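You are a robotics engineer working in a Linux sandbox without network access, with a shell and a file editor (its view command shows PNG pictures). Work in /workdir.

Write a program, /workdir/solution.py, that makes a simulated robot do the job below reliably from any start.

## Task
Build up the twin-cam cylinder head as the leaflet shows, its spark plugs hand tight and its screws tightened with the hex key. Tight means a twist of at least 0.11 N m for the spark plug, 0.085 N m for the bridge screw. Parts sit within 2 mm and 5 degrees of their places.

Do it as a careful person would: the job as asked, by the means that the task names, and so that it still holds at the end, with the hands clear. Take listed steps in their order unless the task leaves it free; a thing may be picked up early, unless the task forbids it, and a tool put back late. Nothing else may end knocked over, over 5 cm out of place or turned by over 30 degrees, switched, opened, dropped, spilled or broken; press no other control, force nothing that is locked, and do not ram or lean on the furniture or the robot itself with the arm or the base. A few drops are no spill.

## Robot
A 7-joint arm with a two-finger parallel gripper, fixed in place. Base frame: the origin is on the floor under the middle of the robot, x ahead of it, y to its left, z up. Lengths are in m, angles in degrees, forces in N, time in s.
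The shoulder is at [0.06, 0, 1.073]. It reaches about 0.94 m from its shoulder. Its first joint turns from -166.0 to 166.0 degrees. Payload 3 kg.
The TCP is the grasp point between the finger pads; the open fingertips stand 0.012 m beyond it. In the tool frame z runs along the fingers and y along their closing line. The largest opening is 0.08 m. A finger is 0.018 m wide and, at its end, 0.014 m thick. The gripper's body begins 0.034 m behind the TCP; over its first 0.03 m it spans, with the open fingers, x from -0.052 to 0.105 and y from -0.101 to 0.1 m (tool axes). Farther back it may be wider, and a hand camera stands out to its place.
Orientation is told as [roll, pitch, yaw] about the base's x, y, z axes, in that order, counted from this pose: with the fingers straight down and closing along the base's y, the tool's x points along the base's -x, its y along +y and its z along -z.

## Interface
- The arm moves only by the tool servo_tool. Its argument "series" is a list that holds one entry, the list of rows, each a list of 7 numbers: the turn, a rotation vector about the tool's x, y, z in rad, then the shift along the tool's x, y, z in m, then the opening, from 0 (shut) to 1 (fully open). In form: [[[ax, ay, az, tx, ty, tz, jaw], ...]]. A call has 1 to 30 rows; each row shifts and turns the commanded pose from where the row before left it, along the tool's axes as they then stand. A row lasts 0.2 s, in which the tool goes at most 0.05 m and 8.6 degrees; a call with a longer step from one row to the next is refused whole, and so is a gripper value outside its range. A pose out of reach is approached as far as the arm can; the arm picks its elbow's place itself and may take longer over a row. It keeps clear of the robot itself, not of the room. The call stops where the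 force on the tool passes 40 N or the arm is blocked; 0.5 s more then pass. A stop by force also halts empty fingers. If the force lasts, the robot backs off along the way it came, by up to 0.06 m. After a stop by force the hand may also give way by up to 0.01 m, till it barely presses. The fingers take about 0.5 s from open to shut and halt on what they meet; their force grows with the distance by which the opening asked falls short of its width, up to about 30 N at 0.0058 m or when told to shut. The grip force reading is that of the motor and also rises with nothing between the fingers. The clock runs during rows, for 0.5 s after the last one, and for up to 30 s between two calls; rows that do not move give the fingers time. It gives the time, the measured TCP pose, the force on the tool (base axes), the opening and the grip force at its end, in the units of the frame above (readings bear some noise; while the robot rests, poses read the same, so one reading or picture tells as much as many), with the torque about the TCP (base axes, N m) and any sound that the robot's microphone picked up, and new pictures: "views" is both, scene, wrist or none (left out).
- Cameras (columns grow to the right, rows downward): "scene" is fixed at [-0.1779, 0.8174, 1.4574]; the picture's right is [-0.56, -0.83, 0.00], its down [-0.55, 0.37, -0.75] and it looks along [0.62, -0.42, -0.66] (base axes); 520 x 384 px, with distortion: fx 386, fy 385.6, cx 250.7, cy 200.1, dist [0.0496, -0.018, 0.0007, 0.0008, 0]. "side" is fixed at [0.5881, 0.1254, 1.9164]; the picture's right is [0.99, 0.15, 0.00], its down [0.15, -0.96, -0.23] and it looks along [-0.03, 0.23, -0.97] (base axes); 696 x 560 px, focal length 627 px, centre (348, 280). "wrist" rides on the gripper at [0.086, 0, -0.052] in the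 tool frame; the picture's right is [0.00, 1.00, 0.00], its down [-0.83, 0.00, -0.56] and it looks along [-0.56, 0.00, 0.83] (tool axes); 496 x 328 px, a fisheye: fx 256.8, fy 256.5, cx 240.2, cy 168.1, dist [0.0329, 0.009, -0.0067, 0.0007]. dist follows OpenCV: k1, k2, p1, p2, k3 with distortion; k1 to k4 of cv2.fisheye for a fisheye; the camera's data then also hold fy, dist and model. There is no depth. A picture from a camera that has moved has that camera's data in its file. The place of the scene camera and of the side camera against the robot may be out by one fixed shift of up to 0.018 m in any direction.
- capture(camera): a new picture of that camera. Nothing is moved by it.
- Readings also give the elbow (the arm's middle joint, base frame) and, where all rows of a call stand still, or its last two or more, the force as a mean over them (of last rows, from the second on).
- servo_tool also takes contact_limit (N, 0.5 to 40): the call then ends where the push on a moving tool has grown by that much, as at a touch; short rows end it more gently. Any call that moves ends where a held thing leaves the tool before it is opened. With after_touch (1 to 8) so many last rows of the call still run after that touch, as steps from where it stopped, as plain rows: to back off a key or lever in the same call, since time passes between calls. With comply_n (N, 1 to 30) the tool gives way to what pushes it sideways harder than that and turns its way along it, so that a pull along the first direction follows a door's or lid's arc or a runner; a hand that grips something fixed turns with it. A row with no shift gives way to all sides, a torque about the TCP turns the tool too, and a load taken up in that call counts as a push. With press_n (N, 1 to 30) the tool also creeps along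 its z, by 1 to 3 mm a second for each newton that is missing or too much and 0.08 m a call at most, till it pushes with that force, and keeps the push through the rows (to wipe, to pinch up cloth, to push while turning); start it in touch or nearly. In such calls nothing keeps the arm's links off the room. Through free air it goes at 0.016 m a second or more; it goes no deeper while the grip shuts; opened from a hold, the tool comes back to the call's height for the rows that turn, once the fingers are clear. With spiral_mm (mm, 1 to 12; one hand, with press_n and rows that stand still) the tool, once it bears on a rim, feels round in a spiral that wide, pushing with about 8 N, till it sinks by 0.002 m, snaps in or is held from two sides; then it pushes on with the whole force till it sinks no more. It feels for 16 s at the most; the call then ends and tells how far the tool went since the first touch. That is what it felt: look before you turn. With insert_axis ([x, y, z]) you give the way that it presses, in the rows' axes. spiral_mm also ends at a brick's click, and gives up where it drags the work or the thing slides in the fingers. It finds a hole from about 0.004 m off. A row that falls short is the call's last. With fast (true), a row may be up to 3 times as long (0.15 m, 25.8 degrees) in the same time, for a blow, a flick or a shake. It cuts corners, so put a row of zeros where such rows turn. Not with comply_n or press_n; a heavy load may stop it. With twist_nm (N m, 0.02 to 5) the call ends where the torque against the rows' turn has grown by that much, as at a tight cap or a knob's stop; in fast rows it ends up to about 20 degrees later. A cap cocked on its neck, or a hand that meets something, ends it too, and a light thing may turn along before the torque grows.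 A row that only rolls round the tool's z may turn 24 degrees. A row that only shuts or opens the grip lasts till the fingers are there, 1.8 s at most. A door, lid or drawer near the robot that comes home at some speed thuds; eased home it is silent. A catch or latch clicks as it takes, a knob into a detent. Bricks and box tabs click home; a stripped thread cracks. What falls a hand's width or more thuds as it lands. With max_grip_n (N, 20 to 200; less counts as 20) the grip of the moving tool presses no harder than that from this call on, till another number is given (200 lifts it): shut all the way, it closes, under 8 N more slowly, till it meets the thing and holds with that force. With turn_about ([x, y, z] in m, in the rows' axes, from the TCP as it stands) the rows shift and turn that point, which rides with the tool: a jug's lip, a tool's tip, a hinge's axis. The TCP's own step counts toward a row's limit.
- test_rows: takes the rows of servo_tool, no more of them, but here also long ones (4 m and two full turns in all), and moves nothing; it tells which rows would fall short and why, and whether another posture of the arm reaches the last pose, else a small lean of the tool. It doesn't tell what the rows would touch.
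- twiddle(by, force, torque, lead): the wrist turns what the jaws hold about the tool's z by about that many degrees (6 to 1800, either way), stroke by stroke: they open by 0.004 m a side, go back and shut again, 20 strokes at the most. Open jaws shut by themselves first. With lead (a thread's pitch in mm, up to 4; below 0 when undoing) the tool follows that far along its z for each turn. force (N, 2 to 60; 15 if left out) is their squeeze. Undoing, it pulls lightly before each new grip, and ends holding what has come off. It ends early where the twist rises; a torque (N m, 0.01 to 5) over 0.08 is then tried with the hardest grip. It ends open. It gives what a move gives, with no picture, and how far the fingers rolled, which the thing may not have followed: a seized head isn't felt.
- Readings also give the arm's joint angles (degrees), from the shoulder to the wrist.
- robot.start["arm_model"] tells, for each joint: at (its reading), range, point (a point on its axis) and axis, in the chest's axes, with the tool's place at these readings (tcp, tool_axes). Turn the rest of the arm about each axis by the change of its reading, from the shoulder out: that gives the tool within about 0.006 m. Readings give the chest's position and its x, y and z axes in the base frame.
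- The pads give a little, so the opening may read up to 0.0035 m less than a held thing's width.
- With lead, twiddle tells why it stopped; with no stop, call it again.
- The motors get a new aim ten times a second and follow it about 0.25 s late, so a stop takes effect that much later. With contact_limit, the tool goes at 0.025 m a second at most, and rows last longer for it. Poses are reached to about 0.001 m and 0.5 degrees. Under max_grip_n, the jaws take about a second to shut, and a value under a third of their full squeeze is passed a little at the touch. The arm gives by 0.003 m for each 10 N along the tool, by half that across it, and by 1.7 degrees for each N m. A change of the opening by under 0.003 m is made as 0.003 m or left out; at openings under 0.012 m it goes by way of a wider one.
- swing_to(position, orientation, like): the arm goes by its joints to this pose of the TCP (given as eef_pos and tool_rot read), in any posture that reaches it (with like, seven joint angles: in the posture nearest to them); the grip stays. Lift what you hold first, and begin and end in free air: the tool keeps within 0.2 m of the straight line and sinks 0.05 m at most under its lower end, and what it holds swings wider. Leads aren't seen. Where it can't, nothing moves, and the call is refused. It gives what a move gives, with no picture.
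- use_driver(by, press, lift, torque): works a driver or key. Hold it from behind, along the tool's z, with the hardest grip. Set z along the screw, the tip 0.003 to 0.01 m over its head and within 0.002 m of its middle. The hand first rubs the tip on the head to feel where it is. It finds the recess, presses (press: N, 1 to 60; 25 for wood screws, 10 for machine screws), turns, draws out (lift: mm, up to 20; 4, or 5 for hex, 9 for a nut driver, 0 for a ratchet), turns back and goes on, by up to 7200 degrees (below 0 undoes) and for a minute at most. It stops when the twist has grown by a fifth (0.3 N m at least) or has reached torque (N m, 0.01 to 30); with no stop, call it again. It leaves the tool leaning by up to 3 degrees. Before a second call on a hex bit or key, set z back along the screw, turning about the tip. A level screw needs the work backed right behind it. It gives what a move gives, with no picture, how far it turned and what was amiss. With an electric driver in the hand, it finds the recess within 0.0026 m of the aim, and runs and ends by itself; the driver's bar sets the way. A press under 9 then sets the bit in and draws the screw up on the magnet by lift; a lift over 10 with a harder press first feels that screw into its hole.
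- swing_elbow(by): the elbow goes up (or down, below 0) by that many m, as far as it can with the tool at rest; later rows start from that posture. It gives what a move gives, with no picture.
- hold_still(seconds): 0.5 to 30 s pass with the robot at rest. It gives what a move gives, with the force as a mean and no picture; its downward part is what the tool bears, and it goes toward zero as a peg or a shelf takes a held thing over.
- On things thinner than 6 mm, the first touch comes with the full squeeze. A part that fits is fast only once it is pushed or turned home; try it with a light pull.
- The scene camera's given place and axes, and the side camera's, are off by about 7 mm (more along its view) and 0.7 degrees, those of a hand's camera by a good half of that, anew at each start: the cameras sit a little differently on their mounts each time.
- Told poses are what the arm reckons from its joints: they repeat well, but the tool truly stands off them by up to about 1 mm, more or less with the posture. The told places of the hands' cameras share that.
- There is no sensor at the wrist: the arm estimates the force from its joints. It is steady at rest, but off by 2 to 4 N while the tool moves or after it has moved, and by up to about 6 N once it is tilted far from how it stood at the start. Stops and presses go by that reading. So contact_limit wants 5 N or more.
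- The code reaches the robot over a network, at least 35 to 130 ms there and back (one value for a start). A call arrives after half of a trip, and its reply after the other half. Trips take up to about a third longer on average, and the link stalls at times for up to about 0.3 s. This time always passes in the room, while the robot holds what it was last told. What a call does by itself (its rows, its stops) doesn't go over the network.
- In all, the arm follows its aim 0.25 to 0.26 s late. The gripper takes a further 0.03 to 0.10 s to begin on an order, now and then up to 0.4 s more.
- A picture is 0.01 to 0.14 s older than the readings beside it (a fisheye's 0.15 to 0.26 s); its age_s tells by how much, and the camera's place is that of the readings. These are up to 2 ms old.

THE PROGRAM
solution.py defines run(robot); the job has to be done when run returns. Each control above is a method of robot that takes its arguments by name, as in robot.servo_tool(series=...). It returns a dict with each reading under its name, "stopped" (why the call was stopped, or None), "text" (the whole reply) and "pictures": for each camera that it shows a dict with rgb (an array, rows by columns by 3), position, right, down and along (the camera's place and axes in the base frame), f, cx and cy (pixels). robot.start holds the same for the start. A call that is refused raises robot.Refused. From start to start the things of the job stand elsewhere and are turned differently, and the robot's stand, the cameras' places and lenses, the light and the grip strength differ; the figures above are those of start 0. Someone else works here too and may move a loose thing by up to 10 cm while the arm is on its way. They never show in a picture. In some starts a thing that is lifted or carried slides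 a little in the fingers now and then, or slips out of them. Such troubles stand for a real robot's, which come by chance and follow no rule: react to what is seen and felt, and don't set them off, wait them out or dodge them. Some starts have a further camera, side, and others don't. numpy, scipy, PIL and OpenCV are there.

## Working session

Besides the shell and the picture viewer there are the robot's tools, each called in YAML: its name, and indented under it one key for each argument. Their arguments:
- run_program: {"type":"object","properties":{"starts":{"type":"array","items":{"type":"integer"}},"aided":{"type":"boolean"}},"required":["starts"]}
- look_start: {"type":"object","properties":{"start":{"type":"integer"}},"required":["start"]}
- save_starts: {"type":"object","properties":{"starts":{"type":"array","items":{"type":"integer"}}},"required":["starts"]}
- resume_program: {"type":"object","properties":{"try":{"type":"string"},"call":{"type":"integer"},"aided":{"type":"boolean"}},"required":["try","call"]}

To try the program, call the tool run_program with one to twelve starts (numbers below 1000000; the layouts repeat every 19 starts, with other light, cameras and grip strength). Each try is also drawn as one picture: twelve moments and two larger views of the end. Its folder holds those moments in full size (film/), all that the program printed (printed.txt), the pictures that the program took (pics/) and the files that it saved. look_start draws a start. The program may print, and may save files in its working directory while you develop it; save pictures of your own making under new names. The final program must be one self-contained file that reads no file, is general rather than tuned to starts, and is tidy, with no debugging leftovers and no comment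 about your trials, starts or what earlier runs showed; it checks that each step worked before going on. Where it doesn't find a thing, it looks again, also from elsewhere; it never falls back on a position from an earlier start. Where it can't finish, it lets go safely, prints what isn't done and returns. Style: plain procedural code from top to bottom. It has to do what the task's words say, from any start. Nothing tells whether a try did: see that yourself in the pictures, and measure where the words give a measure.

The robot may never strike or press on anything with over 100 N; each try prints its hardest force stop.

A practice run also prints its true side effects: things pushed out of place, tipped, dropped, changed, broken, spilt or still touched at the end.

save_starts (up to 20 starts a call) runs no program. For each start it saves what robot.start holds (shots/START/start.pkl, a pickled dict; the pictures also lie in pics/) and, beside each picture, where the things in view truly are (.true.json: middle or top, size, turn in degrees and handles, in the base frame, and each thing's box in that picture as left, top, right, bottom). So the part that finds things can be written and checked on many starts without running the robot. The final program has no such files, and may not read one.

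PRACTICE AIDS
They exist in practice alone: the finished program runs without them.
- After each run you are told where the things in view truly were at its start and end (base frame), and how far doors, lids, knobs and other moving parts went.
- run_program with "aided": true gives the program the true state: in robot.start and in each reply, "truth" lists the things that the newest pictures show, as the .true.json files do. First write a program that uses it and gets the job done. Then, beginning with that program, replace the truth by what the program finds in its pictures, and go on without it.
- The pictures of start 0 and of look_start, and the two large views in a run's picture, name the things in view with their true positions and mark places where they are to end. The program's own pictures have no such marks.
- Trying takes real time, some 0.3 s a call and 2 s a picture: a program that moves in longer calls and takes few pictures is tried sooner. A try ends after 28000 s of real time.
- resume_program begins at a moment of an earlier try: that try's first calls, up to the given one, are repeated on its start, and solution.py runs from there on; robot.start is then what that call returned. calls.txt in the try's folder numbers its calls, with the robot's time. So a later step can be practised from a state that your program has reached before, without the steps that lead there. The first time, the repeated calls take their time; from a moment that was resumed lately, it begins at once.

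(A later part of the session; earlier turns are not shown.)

```bash
cd /workdir; ls -la src dev dev/* | head -120; ls runs | tail -30
```

```text
-rw-r--r-- 1 agent agent  570 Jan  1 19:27 dev/Z.pkl
-rw-r--r-- 1 agent agent 2282 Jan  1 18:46 dev/base.py
-rw-r--r-- 1 agent agent 2016 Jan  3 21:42 dev/d1.py
-rw-r--r-- 1 agent agent 1087 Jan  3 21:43 dev/d2.py
-rw-r--r-- 1 agent agent 1384 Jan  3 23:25 dev/d3.py
-rw-r--r-- 1 agent agent 1050 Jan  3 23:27 dev/d4.py
-rw-r--r-- 1 agent agent  696 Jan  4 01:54 dev/d5.py
-rw-r--r-- 1 agent agent 1096 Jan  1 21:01 dev/data.py
-rw-r--r-- 1 agent agent 5812 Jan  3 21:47 dev/debug.py
-rw-r--r-- 1 agent agent 1650 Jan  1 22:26 dev/det.py
-rw-r--r-- 1 agent agent  962 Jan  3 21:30 dev/drop1.py
-rw-r--r-- 1 agent agent 1237 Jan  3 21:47 dev/drop2.py
-rw-r--r-- 1 agent agent 1666 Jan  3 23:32 dev/drop3.py
-rw-r--r-- 1 agent agent 4653 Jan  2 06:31 dev/e1.py
-rw-r--r-- 1 agent agent 1323 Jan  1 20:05 dev/e10.py
-rw-r--r-- 1 agent agent 2393 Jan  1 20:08 dev/e11.py
-rw-r--r-- 1 agent agent  496 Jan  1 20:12 dev/e12.py
-rw-r--r-- 1 agent agent  404 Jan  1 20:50 dev/e13.py
-rw-r--r-- 1 agent agent 1913 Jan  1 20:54 dev/e14.py
-rw-r--r-- 1 agent agent 3613 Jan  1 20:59 dev/e15.py
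-rw-r--r-- 1 agent agent 1092 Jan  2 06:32 dev/e2.py
-rw-r--r-- 1 agent agent 1096 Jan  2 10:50 dev/e3.py
-rw-r--r-- 1 agent agent 1020 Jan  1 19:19 dev/e4.py
-rw-r--r-- 1 agent agent 2039 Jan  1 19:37 dev/e5.py
-rw-r--r-- 1 agent agent  744 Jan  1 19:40 dev/e6.py
-rw-r--r-- 1 agent agent 2459 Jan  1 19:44 dev/e7.py
-rw-r--r-- 1 agent agent 2287 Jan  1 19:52 dev/e8.py
-rw-r--r-- 1 agent agent 2804 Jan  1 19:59 dev/e9.py
-rw-r--r-- 1 agent agent  472 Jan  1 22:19 dev/ed.py
-rw-r--r-- 1 agent agent 2811 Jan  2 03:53 dev/exp_key.py
-rw-r--r-- 1 agent agent 4661 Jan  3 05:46 dev/fake.py
-rw-r--r-- 1 agent agent  955 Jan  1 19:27 dev/fing.py
-rwxr-xr-x 1 agent agent  410 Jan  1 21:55 dev/lg
-rw-r--r-- 1 agent agent 4263 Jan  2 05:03 dev/lib.py
-rw-r--r-- 1 agent agent 2089 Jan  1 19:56 dev/m1.py
-rw-r--r-- 1 agent agent 1739 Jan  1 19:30 dev/meas.py
-rw-r--r-- 1 agent agent  565 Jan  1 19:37 dev/mk.py
-rw-r--r-- 1 agent agent  337 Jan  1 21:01 dev/mo.py
-rw-r--r-- 1 agent agent  902 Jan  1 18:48 dev/mont.py
-rw-r--r-- 1 agent agent 1456 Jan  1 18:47 dev/motion0.py
-rw-r--r-- 1 agent agent 1840 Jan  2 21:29 dev/n1.py
-rw-r--r-- 1 agent agent 2930 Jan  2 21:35 dev/n2.py
-rw-r--r-- 1 agent agent  763 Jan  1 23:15 dev/near.py
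-rw-r--r-- 1 agent agent    1 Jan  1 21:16 dev/none.py
-rw-r--r-- 1 agent agent  735 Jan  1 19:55 dev/ortho.py
-rw-r--r-- 1 agent agent 2805 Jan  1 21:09 dev/pl.py
-rw-r--r-- 1 agent agent  843 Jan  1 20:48 dev/pv.py
-rw-r--r-- 1 agent agent 1508 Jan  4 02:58 dev/q1.py
-rw-r--r-- 1 agent agent  429 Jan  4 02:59 dev/q2.py
-rw-r--r-- 1 agent agent 1106 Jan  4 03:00 dev/q3.py
-rw-r--r-- 1 agent agent  154 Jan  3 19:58 dev/r.py
-rw-r--r-- 1 agent agent 2026 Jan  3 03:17 dev/rec.py
-rw-r--r-- 1 agent agent 2345 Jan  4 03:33 dev/roll281.py
-rw-r--r-- 1 agent agent  668 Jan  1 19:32 dev/room0.pkl
-rw-r--r-- 1 agent agent  668 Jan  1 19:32 dev/room2.pkl
-rw-r--r-- 1 agent agent  668 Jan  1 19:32 dev/room4.pkl
-rw-r--r-- 1 agent agent  668 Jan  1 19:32 dev/room8.pkl
-rw-r--r-- 1 agent agent  985 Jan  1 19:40 dev/show.py
-rw-r--r-- 1 agent agent 1473 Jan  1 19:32 dev/t1.py
-rw-r--r-- 1 agent agent 1124 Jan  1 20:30 dev/t10.py
-rw-r--r-- 1 agent agent  801 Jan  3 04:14 dev/t100.py
-rw-r--r-- 1 agent agent  591 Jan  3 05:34 dev/t101.py
-rw-r--r-- 1 agent agent  486 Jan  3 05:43 dev/t102.py
-rw-r--r-- 1 agent agent  849 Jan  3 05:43 dev/t103.py
-rw-r--r-- 1 agent agent 1566 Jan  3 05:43 dev/t104.py
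-rw-r--r-- 1 agent agent  589 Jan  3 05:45 dev/t105.py
-rw-r--r-- 1 agent agent  318 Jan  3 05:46 dev/t106.py
-rw-r--r-- 1 agent agent 1476 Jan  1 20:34 dev/t11.py
-rw-r--r-- 1 agent agent  471 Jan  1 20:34 dev/t12.py
-rw-r--r-- 1 agent agent 2630 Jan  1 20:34 dev/t13.py
-rw-r--r-- 1 agent agent  399 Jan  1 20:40 dev/t14.py
-rw-r--r-- 1 agent agent  862 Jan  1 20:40 dev/t15.py
-rw-r--r-- 1 agent agent 1559 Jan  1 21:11 dev/t16.py
-rw-r--r-- 1 agent agent 1032 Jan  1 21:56 dev/t17.py
-rw-r--r-- 1 agent agent  375 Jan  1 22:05 dev/t18.py
-rw-r--r-- 1 agent agent  526 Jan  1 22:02 dev/t19.py
-rw-r--r-- 1 agent agent  237 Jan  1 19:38 dev/t2.py
-rw-r--r-- 1 agent agent  410 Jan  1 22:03 dev/t20.py
-rw-r--r-- 1 agent agent 1063 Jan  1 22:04 dev/t21.py
-rw-r--r-- 1 agent agent  973 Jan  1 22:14 dev/t22.py
-rw-r--r-- 1 agent agent 2313 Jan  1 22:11 dev/t23.py
-rw-r--r-- 1 agent agent  313 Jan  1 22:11 dev/t24.py
-rw-r--r-- 1 agent agent 1062 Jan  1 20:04 dev/t3.py
-rw-r--r-- 1 agent agent  810 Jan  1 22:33 dev/t30.py
-rw-r--r-- 1 agent agent  612 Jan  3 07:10 dev/t300.py
-rw-r--r-- 1 agent agent  880 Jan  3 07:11 dev/t301.py
-rw-r--r-- 1 agent agent  312 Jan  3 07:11 dev/t302.py
-rw-r--r-- 1 agent agent 1052 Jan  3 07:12 dev/t303.py
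-rw-r--r-- 1 agent agent  770 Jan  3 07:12 dev/t304.py
-rw-r--r-- 1 agent agent  758 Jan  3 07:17 dev/t305.py
-rw-r--r-- 1 agent agent  663 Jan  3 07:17 dev/t306.py
-rw-r--r-- 1 agent agent  716 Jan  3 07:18 dev/t307.py
-rw-r--r-- 1 agent agent  292 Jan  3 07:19 dev/t308.py
-rw-r--r-- 1 agent agent  232 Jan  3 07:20 dev/t309.py
-rw-r--r-- 1 agent agent 1241 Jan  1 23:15 dev/t31.py
-rw-r--r-- 1 agent agent 1245 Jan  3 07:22 dev/t310.py
-rw-r--r-- 1 agent agent 2150 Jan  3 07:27 dev/t311.py
-rw-r--r-- 1 agent agent 1107 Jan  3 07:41 dev/t312.py
-rw-r--r-- 1 agent agent  886 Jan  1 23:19 dev/t32.py
-rw-r--r-- 1 agent agent  284 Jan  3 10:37 dev/t320.py
-rw-r--r-- 1 agent agent  797 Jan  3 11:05 dev/t321.py
-rw-r--r-- 1 agent agent 1285 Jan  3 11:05 dev/t322.py
-rw-r--r-- 1 agent agent 1493 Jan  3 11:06 dev/t323.py
-rw-r--r-- 1 agent agent 1109 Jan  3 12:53 dev/t324.py
-rw-r--r-- 1 agent agent  496 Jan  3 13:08 dev/t325.py
-rw-r--r-- 1 agent agent  910 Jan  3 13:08 dev/t326.py
-rw-r--r-- 1 agent agent  618 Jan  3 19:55 dev/t327.py
-rw-r--r-- 1 agent agent  937 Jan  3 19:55 dev/t328.py
-rw-r--r-- 1 agent agent 1112 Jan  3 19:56 dev/t329.py
-rw-r--r-- 1 agent agent 1058 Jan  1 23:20 dev/t33.py
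-rw-r--r-- 1 agent agent  506 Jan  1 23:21 dev/t34.py
-rw-r--r-- 1 agent agent 1506 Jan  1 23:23 dev/t35.py
-rw-r--r-- 1 agent agent 1778 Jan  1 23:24 dev/t36.py
-rw-r--r-- 1 agent agent  261 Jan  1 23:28 dev/t37.py
-rw-r--r-- 1 agent agent  788 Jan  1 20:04 dev/t4.py
-rw-r--r-- 1 agent agent 1129 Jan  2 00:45 dev/t40.py
-rw-r--r-- 1 agent agent 1238 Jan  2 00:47 dev/t41.py
-rw-r--r-- 1 agent agent 1210 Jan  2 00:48 dev/t42.py
-rw-r--r-- 1 agent agent  942 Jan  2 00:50 dev/t43.py
-rw-r--r-- 1 agent agent  727 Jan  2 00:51 dev/t44.py
056_start261
056_start262
056_start264
056_start265
056_start267
057_start260
057_start261
057_start262
057_start266
057_start267
058_start272
058_start273
058_start274
058_start275
059_start260
059_start261
059_start266
059_start273
060_start276
060_start277
060_start278
060_start279
060_start280
060_start281
061_start281
062_start281
063_start282
063_start283
063_start284
063_start285
```

```bash
cd /workdir; sed -n 1,520p solution.py
```

```text
"""Builds up the twin-cam cylinder head: plugs, tappets, camshafts, bridges, screws.

Lengths are in m and angles in degrees; a pose is a 4 x 4 matrix in the base frame.
"""
from itertools import product

import cv2
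import numpy as np
from scipy.ndimage import gaussian_filter1d, maximum_filter1d, minimum_filter1d, uniform_filter1d
from scipy.optimize import least_squares
from scipy.spatial import ConvexHull
from scipy.spatial.transform import Rotation

X, Y, Z = np.eye(3)
SHOULDER = np.array([0.06, 0.0, 1.073])
STRETCH = 0.716                 # from the shoulder to the wrist, with the elbow nearly straight

arm = {}        # the robot, its newest readings and its kinematics
room = {}       # the camera's mount, the head's pose, the bench's height
things = []     # what has been found: kind, pose, and whether it is fitted


class Trouble(Exception):
    """A step did not work out, and may be tried again."""


class Lost(Exception):
    """The job cannot be finished."""


# ---------------------------------------------------------------- poses

def unit(v):
    v = np.asarray(v, float)
    return v / (np.linalg.norm(v, axis=-1, keepdims=True) + 1e-12)


def frame(rotation=np.eye(3), place=(0, 0, 0)):
    pose = np.eye(4)
    pose[:3, :3], pose[:3, 3] = rotation, place
    return pose


def shift(*place):
    return frame(place=np.ravel(place))


def turn(axis, degrees):
    return frame(Rotation.from_rotvec(unit(axis) * np.radians(degrees)).as_matrix())


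def nudge(x):
    """The pose of a shift x[:3] and a rotation vector x[3:6] (rad)."""
    return frame(Rotation.from_rotvec(x[3:6]).as_matrix(), x[:3])


def inverse(pose):
    return np.linalg.inv(pose)


def apply(pose, points):
    return np.asarray(points, float) @ pose[:3, :3].T + pose[:3, 3]


def angle(a, b):
    return np.degrees(np.arccos(np.clip((unit(a) * unit(b)).sum(-1), -1, 1)))


def heading(v):
    return np.degrees(np.arctan2(v[1], v[0]))


def wrap(degrees):
    return (degrees + 180) % 360 - 180


def azimuth(place):
    return heading(place - SHOULDER)


def radius(place):
    return np.linalg.norm((place - SHOULDER)[..., :2], axis=-1)


def apart(a, b):
    """How far two poses differ: m and degrees."""
    d = inverse(a) @ b
    return np.linalg.norm(d[:3, 3]), np.degrees(Rotation.from_matrix(d[:3, :3]).magnitude())


def swing(a, b):
    """The shortest turn that takes direction a to direction b."""
    across = np.cross(a, b)
    return turn(across if np.linalg.norm(across) > 1e-9 else X, angle(a, b))


DOWN = turn(Y, 180)     # the tool with its fingers straight down


def posture(place, spin, lean=0.0):
    """A tool pose: spun from the radial direction, its fingers leaning outward."""
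    return shift(place) @ turn(Z, azimuth(place)) @ turn(Y, -lean) @ turn(Z, spin) @ DOWN


# ---------------------------------------------------------------- cameras

def camera(picture):
    axes = np.array([picture['right'], picture['down'], picture['along']], float).T
    return dict(rgb=picture['rgb'].astype(np.float32),
                pose=frame(Rotation.from_matrix(axes).as_matrix(), picture['position']),
                focal=np.array([picture['f'], picture.get('fy', picture['f'])]),
                centre=np.array([picture['cx'], picture['cy']]),
                dist=np.array(picture.get('dist', np.zeros(5)), float),
                fisheye=picture.get('model') == 'fisheye')


def project(cam, points):
    q = apply(inverse(cam['pose']), points)
    k, r = cam['dist'], np.hypot(q[..., 0], q[..., 1]) + 1e-12
    if cam['fisheye']:
        t = np.minimum(np.arctan2(r, q[..., 2]), 1.45)
        bent = t * (1 + k[0] * t ** 2 + k[1] * t ** 4 + k[2] * t ** 6 + k[3] * t ** 8)
    else:
        t = np.minimum(r / np.maximum(q[..., 2], 1e-6), 1.5)
        bent = t * (1 + k[0] * t ** 2 + k[1] * t ** 4)
    return cam['centre'] + cam['focal'] * q[..., :2] * (bent / r)[..., None]


def rays(cam, pixels):
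    u = (np.asarray(pixels, float) - cam['centre']) / cam['focal']
    k, bent = cam['dist'], np.linalg.norm(u, axis=-1) + 1e-12
    t = bent
    for _ in range(8):
        higher = k[2] * t ** 6 + k[3] * t ** 8 if cam['fisheye'] else 0
        t = bent / (1 + k[0] * t ** 2 + k[1] * t ** 4 + higher)
    t = t if cam['fisheye'] else np.arctan(t)
    local = np.concatenate([u * (np.sin(t) / bent)[..., None], np.cos(t)[..., None]], -1)
    return local @ cam['pose'][:3, :3].T


def on_level(cam, pixels, z):
    way, eye = rays(cam, pixels), cam['pose'][:3, 3]
    return eye + way * ((z - eye[2]) / np.minimum(way[..., 2], -1e-3))[..., None]


def sample(image, pixels):
    """The image's values at these pixels; zero outside it."""
    flat = pixels.reshape(int(np.prod(pixels.shape[:-2])), pixels.shape[-2], 2).astype(np.float32)
    values = cv2.remap(image, flat[..., 0], flat[..., 1], cv2.INTER_LINEAR) if flat.size else np.zeros(0)
    return values.reshape(pixels.shape[:-1] + image.shape[2:])


def grid(half_x, half_y, step):
    x, y = np.meshgrid(np.arange(-half_x, half_x + step / 2, step), np.arange(-half_y, half_y + step / 2, step))
    return np.stack([x, y, 0 * x], -1)


# ---------------------------------------------------------------- the arm

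def call(name, **arguments):
    """Use one of the robot's controls and keep its readings."""
    try:
        reply = getattr(arm['robot'], name)(**arguments)
    except arm['robot'].Refused as refusal:
        raise Trouble(refusal)
    take_readings(reply)
    return reply


def take_readings(reply):
    if 'eef_pos' in reply:
        rotation = Rotation.from_euler('xyz', reply['tool_rot'], degrees=True).as_matrix()
        arm.update(pose=frame(rotation, reply['eef_pos']) @ DOWN, opening=reply['opening'],
                   force=np.array(reply['wrist_force']), joints=np.array(reply['joint angles']))


def chain(joints):
    """Tool poses, joint axes and joint points for rows of joint angles."""
    model = arm['model']
    rotation, offset = np.tile(np.eye(3), (len(joints), 1, 1)), np.tile(arm['chest'], (len(joints), 1))
    axes, points = [], []
    for j in range(7):
        axes.append(rotation @ unit(model['axis'][j]))
        points.append(rotation @ np.array(model['point'][j]) + offset)
        step = Rotation.from_rotvec(axes[j] * np.radians(joints[:, j:j + 1] - model['at'][j])).as_matrix()
        rotation = step @ rotation
        offset = np.einsum('nij,nj->ni', step, offset - points[j]) + points[j]
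    poses = np.tile(np.eye(4), (len(joints), 1, 1))
    poses[:, :3, :3] = rotation @ Rotation.from_matrix(np.array(model['tool_axes']).T).as_matrix()
    poses[:, :3, 3] = rotation @ np.array(model['tcp']) + offset
    return poses, np.stack(axes, 1), np.stack(points, 1)


def spin_of(pose):
    """The tool's turn about its own axis, counted from the radial direction, within the last joint's range."""
    upright = swing(pose[:3, 2], -Z) @ pose
    return wrap(heading(-upright[:3, 0]) - azimuth(pose[:3, 3]) - 45) + 45


def solve_joints(poses, seeds=None):
    """Joint angles, elbow up, for each tool pose, and whether the pose is reached well inside the joints' ranges."""
    poses = np.array(poses)
    low, high = np.array(arm['model']['range']).T + [[7], [-7]]
    high[3], low[3] = 168, 29
    easy = np.array([[azimuth(p[:3, 3]), 30, 0, 105, 0, 50, -spin_of(p)] for p in poses])
    joints = np.clip(easy if seeds is None else seeds, low, high)
    for n in range(45):
        now, axes, points = chain(joints)
        miss = np.concatenate([poses[:, :3, 3] - now[:, :3, 3], 0.2 * Rotation.from_matrix(
            poses[:, :3, :3] @ now[:, :3, :3].transpose(0, 2, 1)).as_rotvec()], 1)
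        slope = np.concatenate([np.cross(axes, now[:, None, :3, 3] - points), 0.2 * axes], 2).transpose(0, 2, 1)
        pull = np.radians(easy - joints) * np.array([0.1, 0, 0.3, 0, 0.05, 0, 0]) * (n < 25 and seeds is None)
        free = np.ones_like(joints)
        for _ in range(2):
            used = slope * free[:, None]
            rest = miss - np.einsum('nij,nj->ni', used, pull)
            gain = np.linalg.solve(used @ used.transpose(0, 2, 1) + 2e-4 * np.eye(6), rest[..., None])
            step = np.degrees((used.transpose(0, 2, 1) @ gain)[..., 0] + pull * free)
            free = free * ~(((joints <= low) & (step < 0)) | ((joints >= high) & (step > 0)))
        step *= np.minimum(1, 15 / (np.abs(step).max(1, keepdims=True) + 1e-9))
        joints = np.clip(joints + step, low, high)
    return joints, np.linalg.norm(miss, axis=1) < 0.0004


def rows_along(poses, step=0.04, start=None):
    """Rows that take the tool through these poses in straight lines."""
    rows, here = [], arm['pose'] if start is None else start
    for goal in poses:
        spin = Rotation.from_matrix(here[:3, :3].T @ goal[:3, :3]).as_rotvec()
        way = goal[:3, 3] - here[:3, 3]
        n = int(max(1, np.ceil(np.linalg.norm(way) / step), np.ceil(np.degrees(np.linalg.norm(spin)) / 8)))
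        for i in range(n):
            axes = here[:3, :3] @ Rotation.from_rotvec(spin * i / n).as_matrix()
            rows.append([*map(float, spin / n), *map(float, axes.T @ way / n), arm['jaw']])
        here = goal
    return rows


def still(n=1):
    return [[0.0] * 6 + [arm['jaw']] for _ in range(n)]


def send(rows, **options):
    for i in range(0, len(rows), 30):
        reply = call('servo_tool', series=[rows[i:i + 30]], **options)
        if reply['stopped']:
            break
    return reply


def move(*poses, step=0.04):
    """Go through free air in straight lines."""
    for way in (poses, poses[-1:]):
        reply = send(rows_along(way, step))
        off, askew = apart(arm['pose'], poses[-1])
        if reply['stopped'] or off > 0.03:
            break
        if off < 0.004 and askew < 2:
            return
    raise Trouble('the arm did not get there: %s' % reply['stopped'])


def settle(goal, tolerance=0.0004):
    """Come to a pose exactly. The arm ignores very short steps, so it comes in anew from a little above."""
    for _ in range(4):
        off, askew = apart(arm['pose'], goal)
        if off < tolerance and askew < 0.3:
            return
        above = shift(0, 0, 0.004) @ goal
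        wide = [above @ turn((1, 1, 1), 1.5)] if askew >= 0.3 else []
        if send(rows_along(wide + [above, goal]) + still())['stopped']:
            raise Trouble('the arm met something')


def set_jaws(opening, **options):
    arm['jaw'] = float(np.clip(opening / 0.08, 0, 1))
    return send(still(3), **options)


def lower(goal, limit=6):
    """Go slowly to a pose, and stop at a touch. Tells how far above that pose the tool ends."""
    for _ in range(2):
        way = arm['pose'][:3, 3] - goal[:3, 3]
        near = shift(way * min(1, 0.008 / np.linalg.norm(way))) @ goal
        rows = rows_along([near], 0.004) if np.linalg.norm(way) > 0.009 else []
        send(rows + rows_along([goal], 0.0015, near if rows else None), contact_limit=limit)
        short = arm['pose'][2, 3] - goal[2, 3]
        if short < 0.002:
            break
    return short


def push_down(force, rows=None, **options):
    """Press straight down with a force, through some rows or at rest."""
    return send(rows or still(8), press_n=force, insert_axis=(-arm['pose'][2, :3]).tolist(), **options)


def rise(height, way=Z):
    move(shift(height * way) @ arm['pose'], step=0.015)


# ---------------------------------------------------------------- fitting outlines to pictures
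# A mark is a row of nine numbers: a point of an outline, the outline's direction there, and the
# change of colour that is to be expected from its left side to its right side.

LIGHTER = np.full(3, 3 ** -0.5)
WARMER = unit([1, 0.2, -1.2])


def line_marks(a, b, change, n):
    a, b = np.array(a, float), np.array(b, float)
    points = a + ((np.arange(n) + 0.5) / n)[:, None] * (b - a)
    return np.hstack([points, np.tile(unit(b - a), (n, 1)), np.tile(change, (n, 1))])


def ring_marks(centre, r, change, n):
    """Marks round a level circle; the change is from inside to outside."""
    a = np.linspace(0, 2 * np.pi, n, endpoint=False)
    out = np.stack([np.cos(a), np.sin(a), 0 * a], 1)
    return np.hstack([centre + r * out, np.cross(Z, out), np.tile(change, (n, 1))])


def rectangle_marks(centre, half_x, half_y, change, step):
    """Marks round a level rectangle; the change is from inside to outside."""
    corners = centre + np.array([[-1, -1, 0], [1, -1, 0], [1, 1, 0], [-1, 1, 0]]) * [half_x, half_y, 0]
    return np.vstack([line_marks(a, b, change, max(3, int(np.linalg.norm(b - a) / step)))
                      for a, b in zip(corners, np.roll(corners, -1, 0))])


def find_edges(cam, marks, pose, reach):
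    """Look across each mark for its edge. Gives the pixels, their normals, which marks show, and which were found."""
    at = project(cam, apply(pose, marks[:, :3]))
    along = unit(project(cam, apply(pose, marks[:, :3] + 1e-4 * marks[:, 3:6])) - at)
    across = np.stack([-along[:, 1], along[:, 0]], 1)
    steps = np.arange(-reach - 2, reach + 2.01, 0.25)
    profile = sample(cam['rgb'], at[:, None] + steps[None, :, None] * across[:, None])
    slope = 4 * gaussian_filter1d((profile * marks[:, None, 6:]).sum(2), 2.5, axis=1, order=1)[:, 7:-7]
    steps, every = steps[7:-7], np.arange(len(at))
    peaks = (slope[:, 1:-1] >= slope[:, :-2]) & (slope[:, 1:-1] >= slope[:, 2:])
    best = (slope[:, 1:-1] * peaks * np.exp(-0.5 * (steps[1:-1] / reach) ** 2)).argmax(1) + 1
    before, top, after = slope[every, best - 1], slope[every, best], slope[every, best + 1]
    offset = steps[best] + 0.125 * np.clip((before - after) / np.minimum(before - 2 * top + after, -1e-6), -2, 2)
    shows = sample(cam['clear'], at[None])[0] > 0.99
    return at + offset[:, None] * across, across, shows, shows & peaks[every, best - 1] & (top > 4)


def fit_pose(cams, outline, pose, slack, reaches=(6, 4, 2.5, 2), axes=None):
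    """Move a pose so that the outline lies on edges in the pictures.

    outline(eye) gives the marks as seen from a point in the thing's own frame. slack tells how far the
    pose may be out: three shifts (m) and three turns (degrees) along the axes, about their origin.
    Gives the pose, and the share of the marks in view that lie on an edge.
    """
    axes = shift(pose[:3, 3]) if axes is None else axes
    scale = np.concatenate([slack[:3], np.radians(slack[3:])])
    local, x, share = inverse(axes) @ pose, np.zeros(6), 0.0
    for reach in reaches:
        seen, shown = [], 0
        for cam in cams:
            marks = outline(apply(inverse(pose), cam['pose'][:3, 3]))
            pixels, across, shows, found = find_edges(cam, marks, pose, reach)
            seen.append((cam, marks[found, :3], pixels[found], across[found]))
            shown += shows.sum()

        def misses(x):
            moved = axes @ nudge(x * scale) @ local
            return np.concatenate([((project(c, apply(moved, p)) - q) * n).sum(1) for c, p, q, n in seen])

        if len(misses(x)) < 8:
            return pose, 0.0
        for _ in range(5):
            miss = misses(x)
            slope = np.stack([(misses(x + 1e-3 * e) - miss) / 1e-3 for e in np.eye(6)], 1)
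            weighted = slope.T / (1 + (miss / (0.25 * reach)) ** 2)
            x = x - np.linalg.solve(weighted @ slope + np.eye(6), weighted @ miss + x)
        pose = axes @ nudge(x * scale) @ local
        share = (np.abs(misses(x)) < 0.9).sum() / max(shown, 1)
    return pose, share


def edge_strength(cam, marks, poses):
    """For each pose and mark, how plainly the picture shows that edge there, from 0 to 1."""
    at, ahead = (project(cam, points @ poses[:, :3, :3].transpose(0, 2, 1) + poses[:, None, :3, 3])
                 for points in (marks[:, :3], marks[:, :3] + 1e-4 * marks[:, 3:6]))
    across = 1.5 * unit(ahead - at)[..., ::-1] * [-1, 1]
    soft = cv2.GaussianBlur(cam['rgb'], (0, 0), 1)
    change = ((sample(soft, at + across) - sample(soft, at - across)) * marks[:, 6:]).sum(2)
    return np.clip(change / 35, 0, 1) * sample(cam['clear'], at)


def best_shift(cam, marks, pose, reach):
    """The shift in pixels that brings the marks onto the strongest edges."""
    at = project(cam, apply(pose, marks[:, :3]))
    along = unit(project(cam, apply(pose, marks[:, :3] + 1e-4 * marks[:, 3:6])) - at)
    across = 2 * np.stack([-along[:, 1], along[:, 0]], 1)
    soft = cv2.GaussianBlur(cam['rgb'], (0, 0), 1.2)
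    shifts = grid(reach, reach, 1)[..., :2].reshape(-1, 1, 2)
    change = ((sample(soft, at + across + shifts) - sample(soft, at - across + shifts)) * marks[:, 6:]).sum(2)
    return shifts[(np.clip(change, -50, 50) * sample(cam['clear'], at + shifts)).sum(1).argmax(), 0]


# ---------------------------------------------------------------- the shapes of things
# A shape is a list of convex solids, given in mm in the thing's own frame.

WOOD, BLACK, STEEL, WHITE, BLUE, RED, BROWN, GREEN, FLOOR, MIRROR, SHADE = range(11)
COLOURS = np.array([[62, 46, 25], [8, 8, 8], [45, 45, 45], [90, 88, 82], [12, 28, 62], [62, 12, 12],
                    [42, 26, 15], [12, 32, 16], [35, 25, 22], [30, 24, 15], [12, 8, 5]])


def solid(corners, colour):
    """A convex solid: its corners, its planes, and points along its edges with the two normals that meet there."""
    corners = np.array(corners, float) / 1000
    hull = ConvexHull(corners)
    edges = []
    for face, neighbours in enumerate(hull.neighbors):
        for k, other in enumerate(neighbours):
            first, second = hull.equations[[face, other], :3]
            if other > face and first @ second < 0.9999:
                a, b = corners[np.delete(hull.simplices[face], k)]
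                n = int(np.clip(np.linalg.norm(b - a) / 0.002, 1, 30))
                edges += [[*(a + (i + 0.5) / n * (b - a)), *unit(b - a), *first, *second] for i in range(n)]
    return dict(corners=corners, planes=np.unique(hull.equations.round(6), axis=0), edges=np.array(edges),
                colour=colour)


def box(low, high, colour):
    return solid([(x, y, z) for x in (low[0], high[0]) for y in (low[1], high[1]) for z in (low[2], high[2])], colour)


def circle(r, sides=20):
    a = np.linspace(0, 2 * np.pi, sides, endpoint=False)
    return r * np.stack([np.cos(a), np.sin(a)], 1)


def post(low, high, r, colour, at=(0, 0), top_r=None):
    """A cylinder or cone along z."""
    return solid([(*(p + at), z) for z, size in ((low, r), (high, top_r or r)) for p in circle(size)], colour)


def bar(low, high, section, colour):
    """A prism along x."""
    return solid([(x, *p) for x in (low, high) for p in section], colour)


def lobe(middle, toward):
    nose = 15 * np.array([np.sin(np.radians(toward)), np.cos(np.radians(toward))])
    return bar(middle - 6.2, middle + 6.2, [*circle(12), *(circle(5, 12) + nose)], STEEL)


def camshaft(colour, hub, hub_r, timing):
    return ([bar(-78, -8.3, circle(8.8), BLACK), bar(-8.3, 8.3, circle(9), colour), bar(8.3, 78, circle(8.8), BLACK),
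             bar(78, 99.3, circle(11), STEEL), bar(-101, -78, circle(11), STEEL), bar(-106.5, -100, circle(14), STEEL),
             bar(-112, -106.5, circle(25.5), BLACK), bar(-112 - hub, -112, circle(hub_r), colour)]
            + [lobe(x, timing * np.sign(x)) for x in (-59.5, -24.5, 24.5, 59.5)])


def tappet(r):
    return [post(0, 24, r, MIRROR), post(11, 13.3, r + 0.03, BLACK)]


def bridge():
    """A bar on three feet, with the half-round bearings between them."""
    feet = [[(-72, 0), (-54.3, 0), (-52, 7), (-72, 7)], [(-72, 7), (-52, 7), (-47, 11), (-72, 11)],
            [(-31.7, 0), (0, 0), (0, 7), (-34, 7)], [(-34, 7), (0, 7), (0, 11), (-39, 11)]]
    return ([box((-9, -72, 11), (9, 72, 18), MIRROR)]
            + [bar(-9, 9, np.array(foot) * [side, 1], MIRROR) for foot in feet for side in (-1, 1)]
            + [post(-0.1, 18.1, r, BLACK, (0, y)) for y, r in ((-64, 2.9), (-19, 3.5), (19, 3.5), (64, 2.9))])


def cylinder_head():
    """The casting on its green plate, with bolts, dowels, bearing walls, port flanges and studs."""
    parts = [box((-121, -96, -82), (121, 96, -73), GREEN), box((-94, -67, -73), (94, 67, -16), STEEL),
             box((-97.5, -72, -16), (97.5, 72, 0), STEEL)]
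    for a, b in product((-1, 1), (-1, 1)):
        parts += [post(-73, -66, 6.5, STEEL, (109 * a, 84 * b)), post(22, 31, 3.5, STEEL, (88 * a, 19 * b)),
                  box((79 * a, 0, 0), (97.5 * a, 72 * b, 22.5), STEEL),
                  box((8 * a, 66 * b, -59), (76 * a, 77 * b, -21), STEEL),
                  box((11 * a, 77 * b, -43), (17 * a, 88 * b, -37), STEEL),
                  box((67 * a, 77 * b, -43), (73 * a, 88 * b, -37), STEEL)]
    return parts


OCTAGON = np.array([(y * a, z * b) for y, z in ((8.2, 6), (4.6, 9.7)) for a in (-1, 1) for b in (-1, 1)])
SHAPES = {
    'plug': [post(0, 12.8, 6.6, BLACK), post(12.8, 21.7, 8.9, STEEL), post(21.7, 32.6, 10.3, STEEL),
             post(32.6, 67.7, 6, WHITE), post(67.7, 75.8, 2.5, STEEL)],
    'large tappet': tappet(15),
    'small tappet': tappet(13) + [post(23, 24.1, 9.75, BLACK)],
    'inlet cam': camshaft(BLUE, 14, 20, -44),
    'exhaust cam': camshaft(RED, 1.5, 15, 44),
    'bridge': bridge(),
    'screw': [post(0, 24.8, 2.75, BLACK), post(24.8, 30.6, 4.8, BLACK)],
    'key': [solid([(x * a, *(p * size)) for x, size in ((33.2, 1), (36.7, 0.6))
                   for a in (-1, 1) for p in OCTAGON], RED),
            post(-24.5, -9, 4.5, RED, top_r=8), post(-102, -24.5, 2.6, BLACK), box((-5, -4, 9), (5, 4, 9.8), BLACK)],
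    'stand': [box((-35, -35, 0), (35, 35, 40), BROWN)],
    'block': [box((-115, -30, 0), (115, 30, 20), BROWN)]
             + [post(19, 20.1, r, BLACK, (x, 0))
                for x, r in ((-95, 3.2), (-65, 3.2), (-35, 3.2), (-5, 3.2), (40, 7), (90, 7))],
    'rack': [box((-100, -70, 0), (100, 70, 8), BROWN)]
            + [bar(x - 6.5, x + 6.5, [(y, 0), (y, 20.5), (y + 15 * a, 35.5), (y + 18 * a, 34), (y + 18 * a, 0)], BROWN)
               for x in (-88, 88) for y in (-40, 40) for a in (-1, 1)],
    'leaflet': [bar(-210, 210, [(2, 0), (0, 3), (166, 249), (168, 246)], WHITE)],
    'head': cylinder_head(),
}
TIP = -0.102 * Z        # the key's tip, in its own frame


def corners_of(kind):
    return np.vstack([part['corners'] for part in SHAPES[kind]])


def size_of(kind):
    return np.ptp(corners_of(kind), axis=0).max()


def middle_of(kind, pose):
    return apply(pose, (corners_of(kind).min(0) + corners_of(kind).max(0)) / 2)
```

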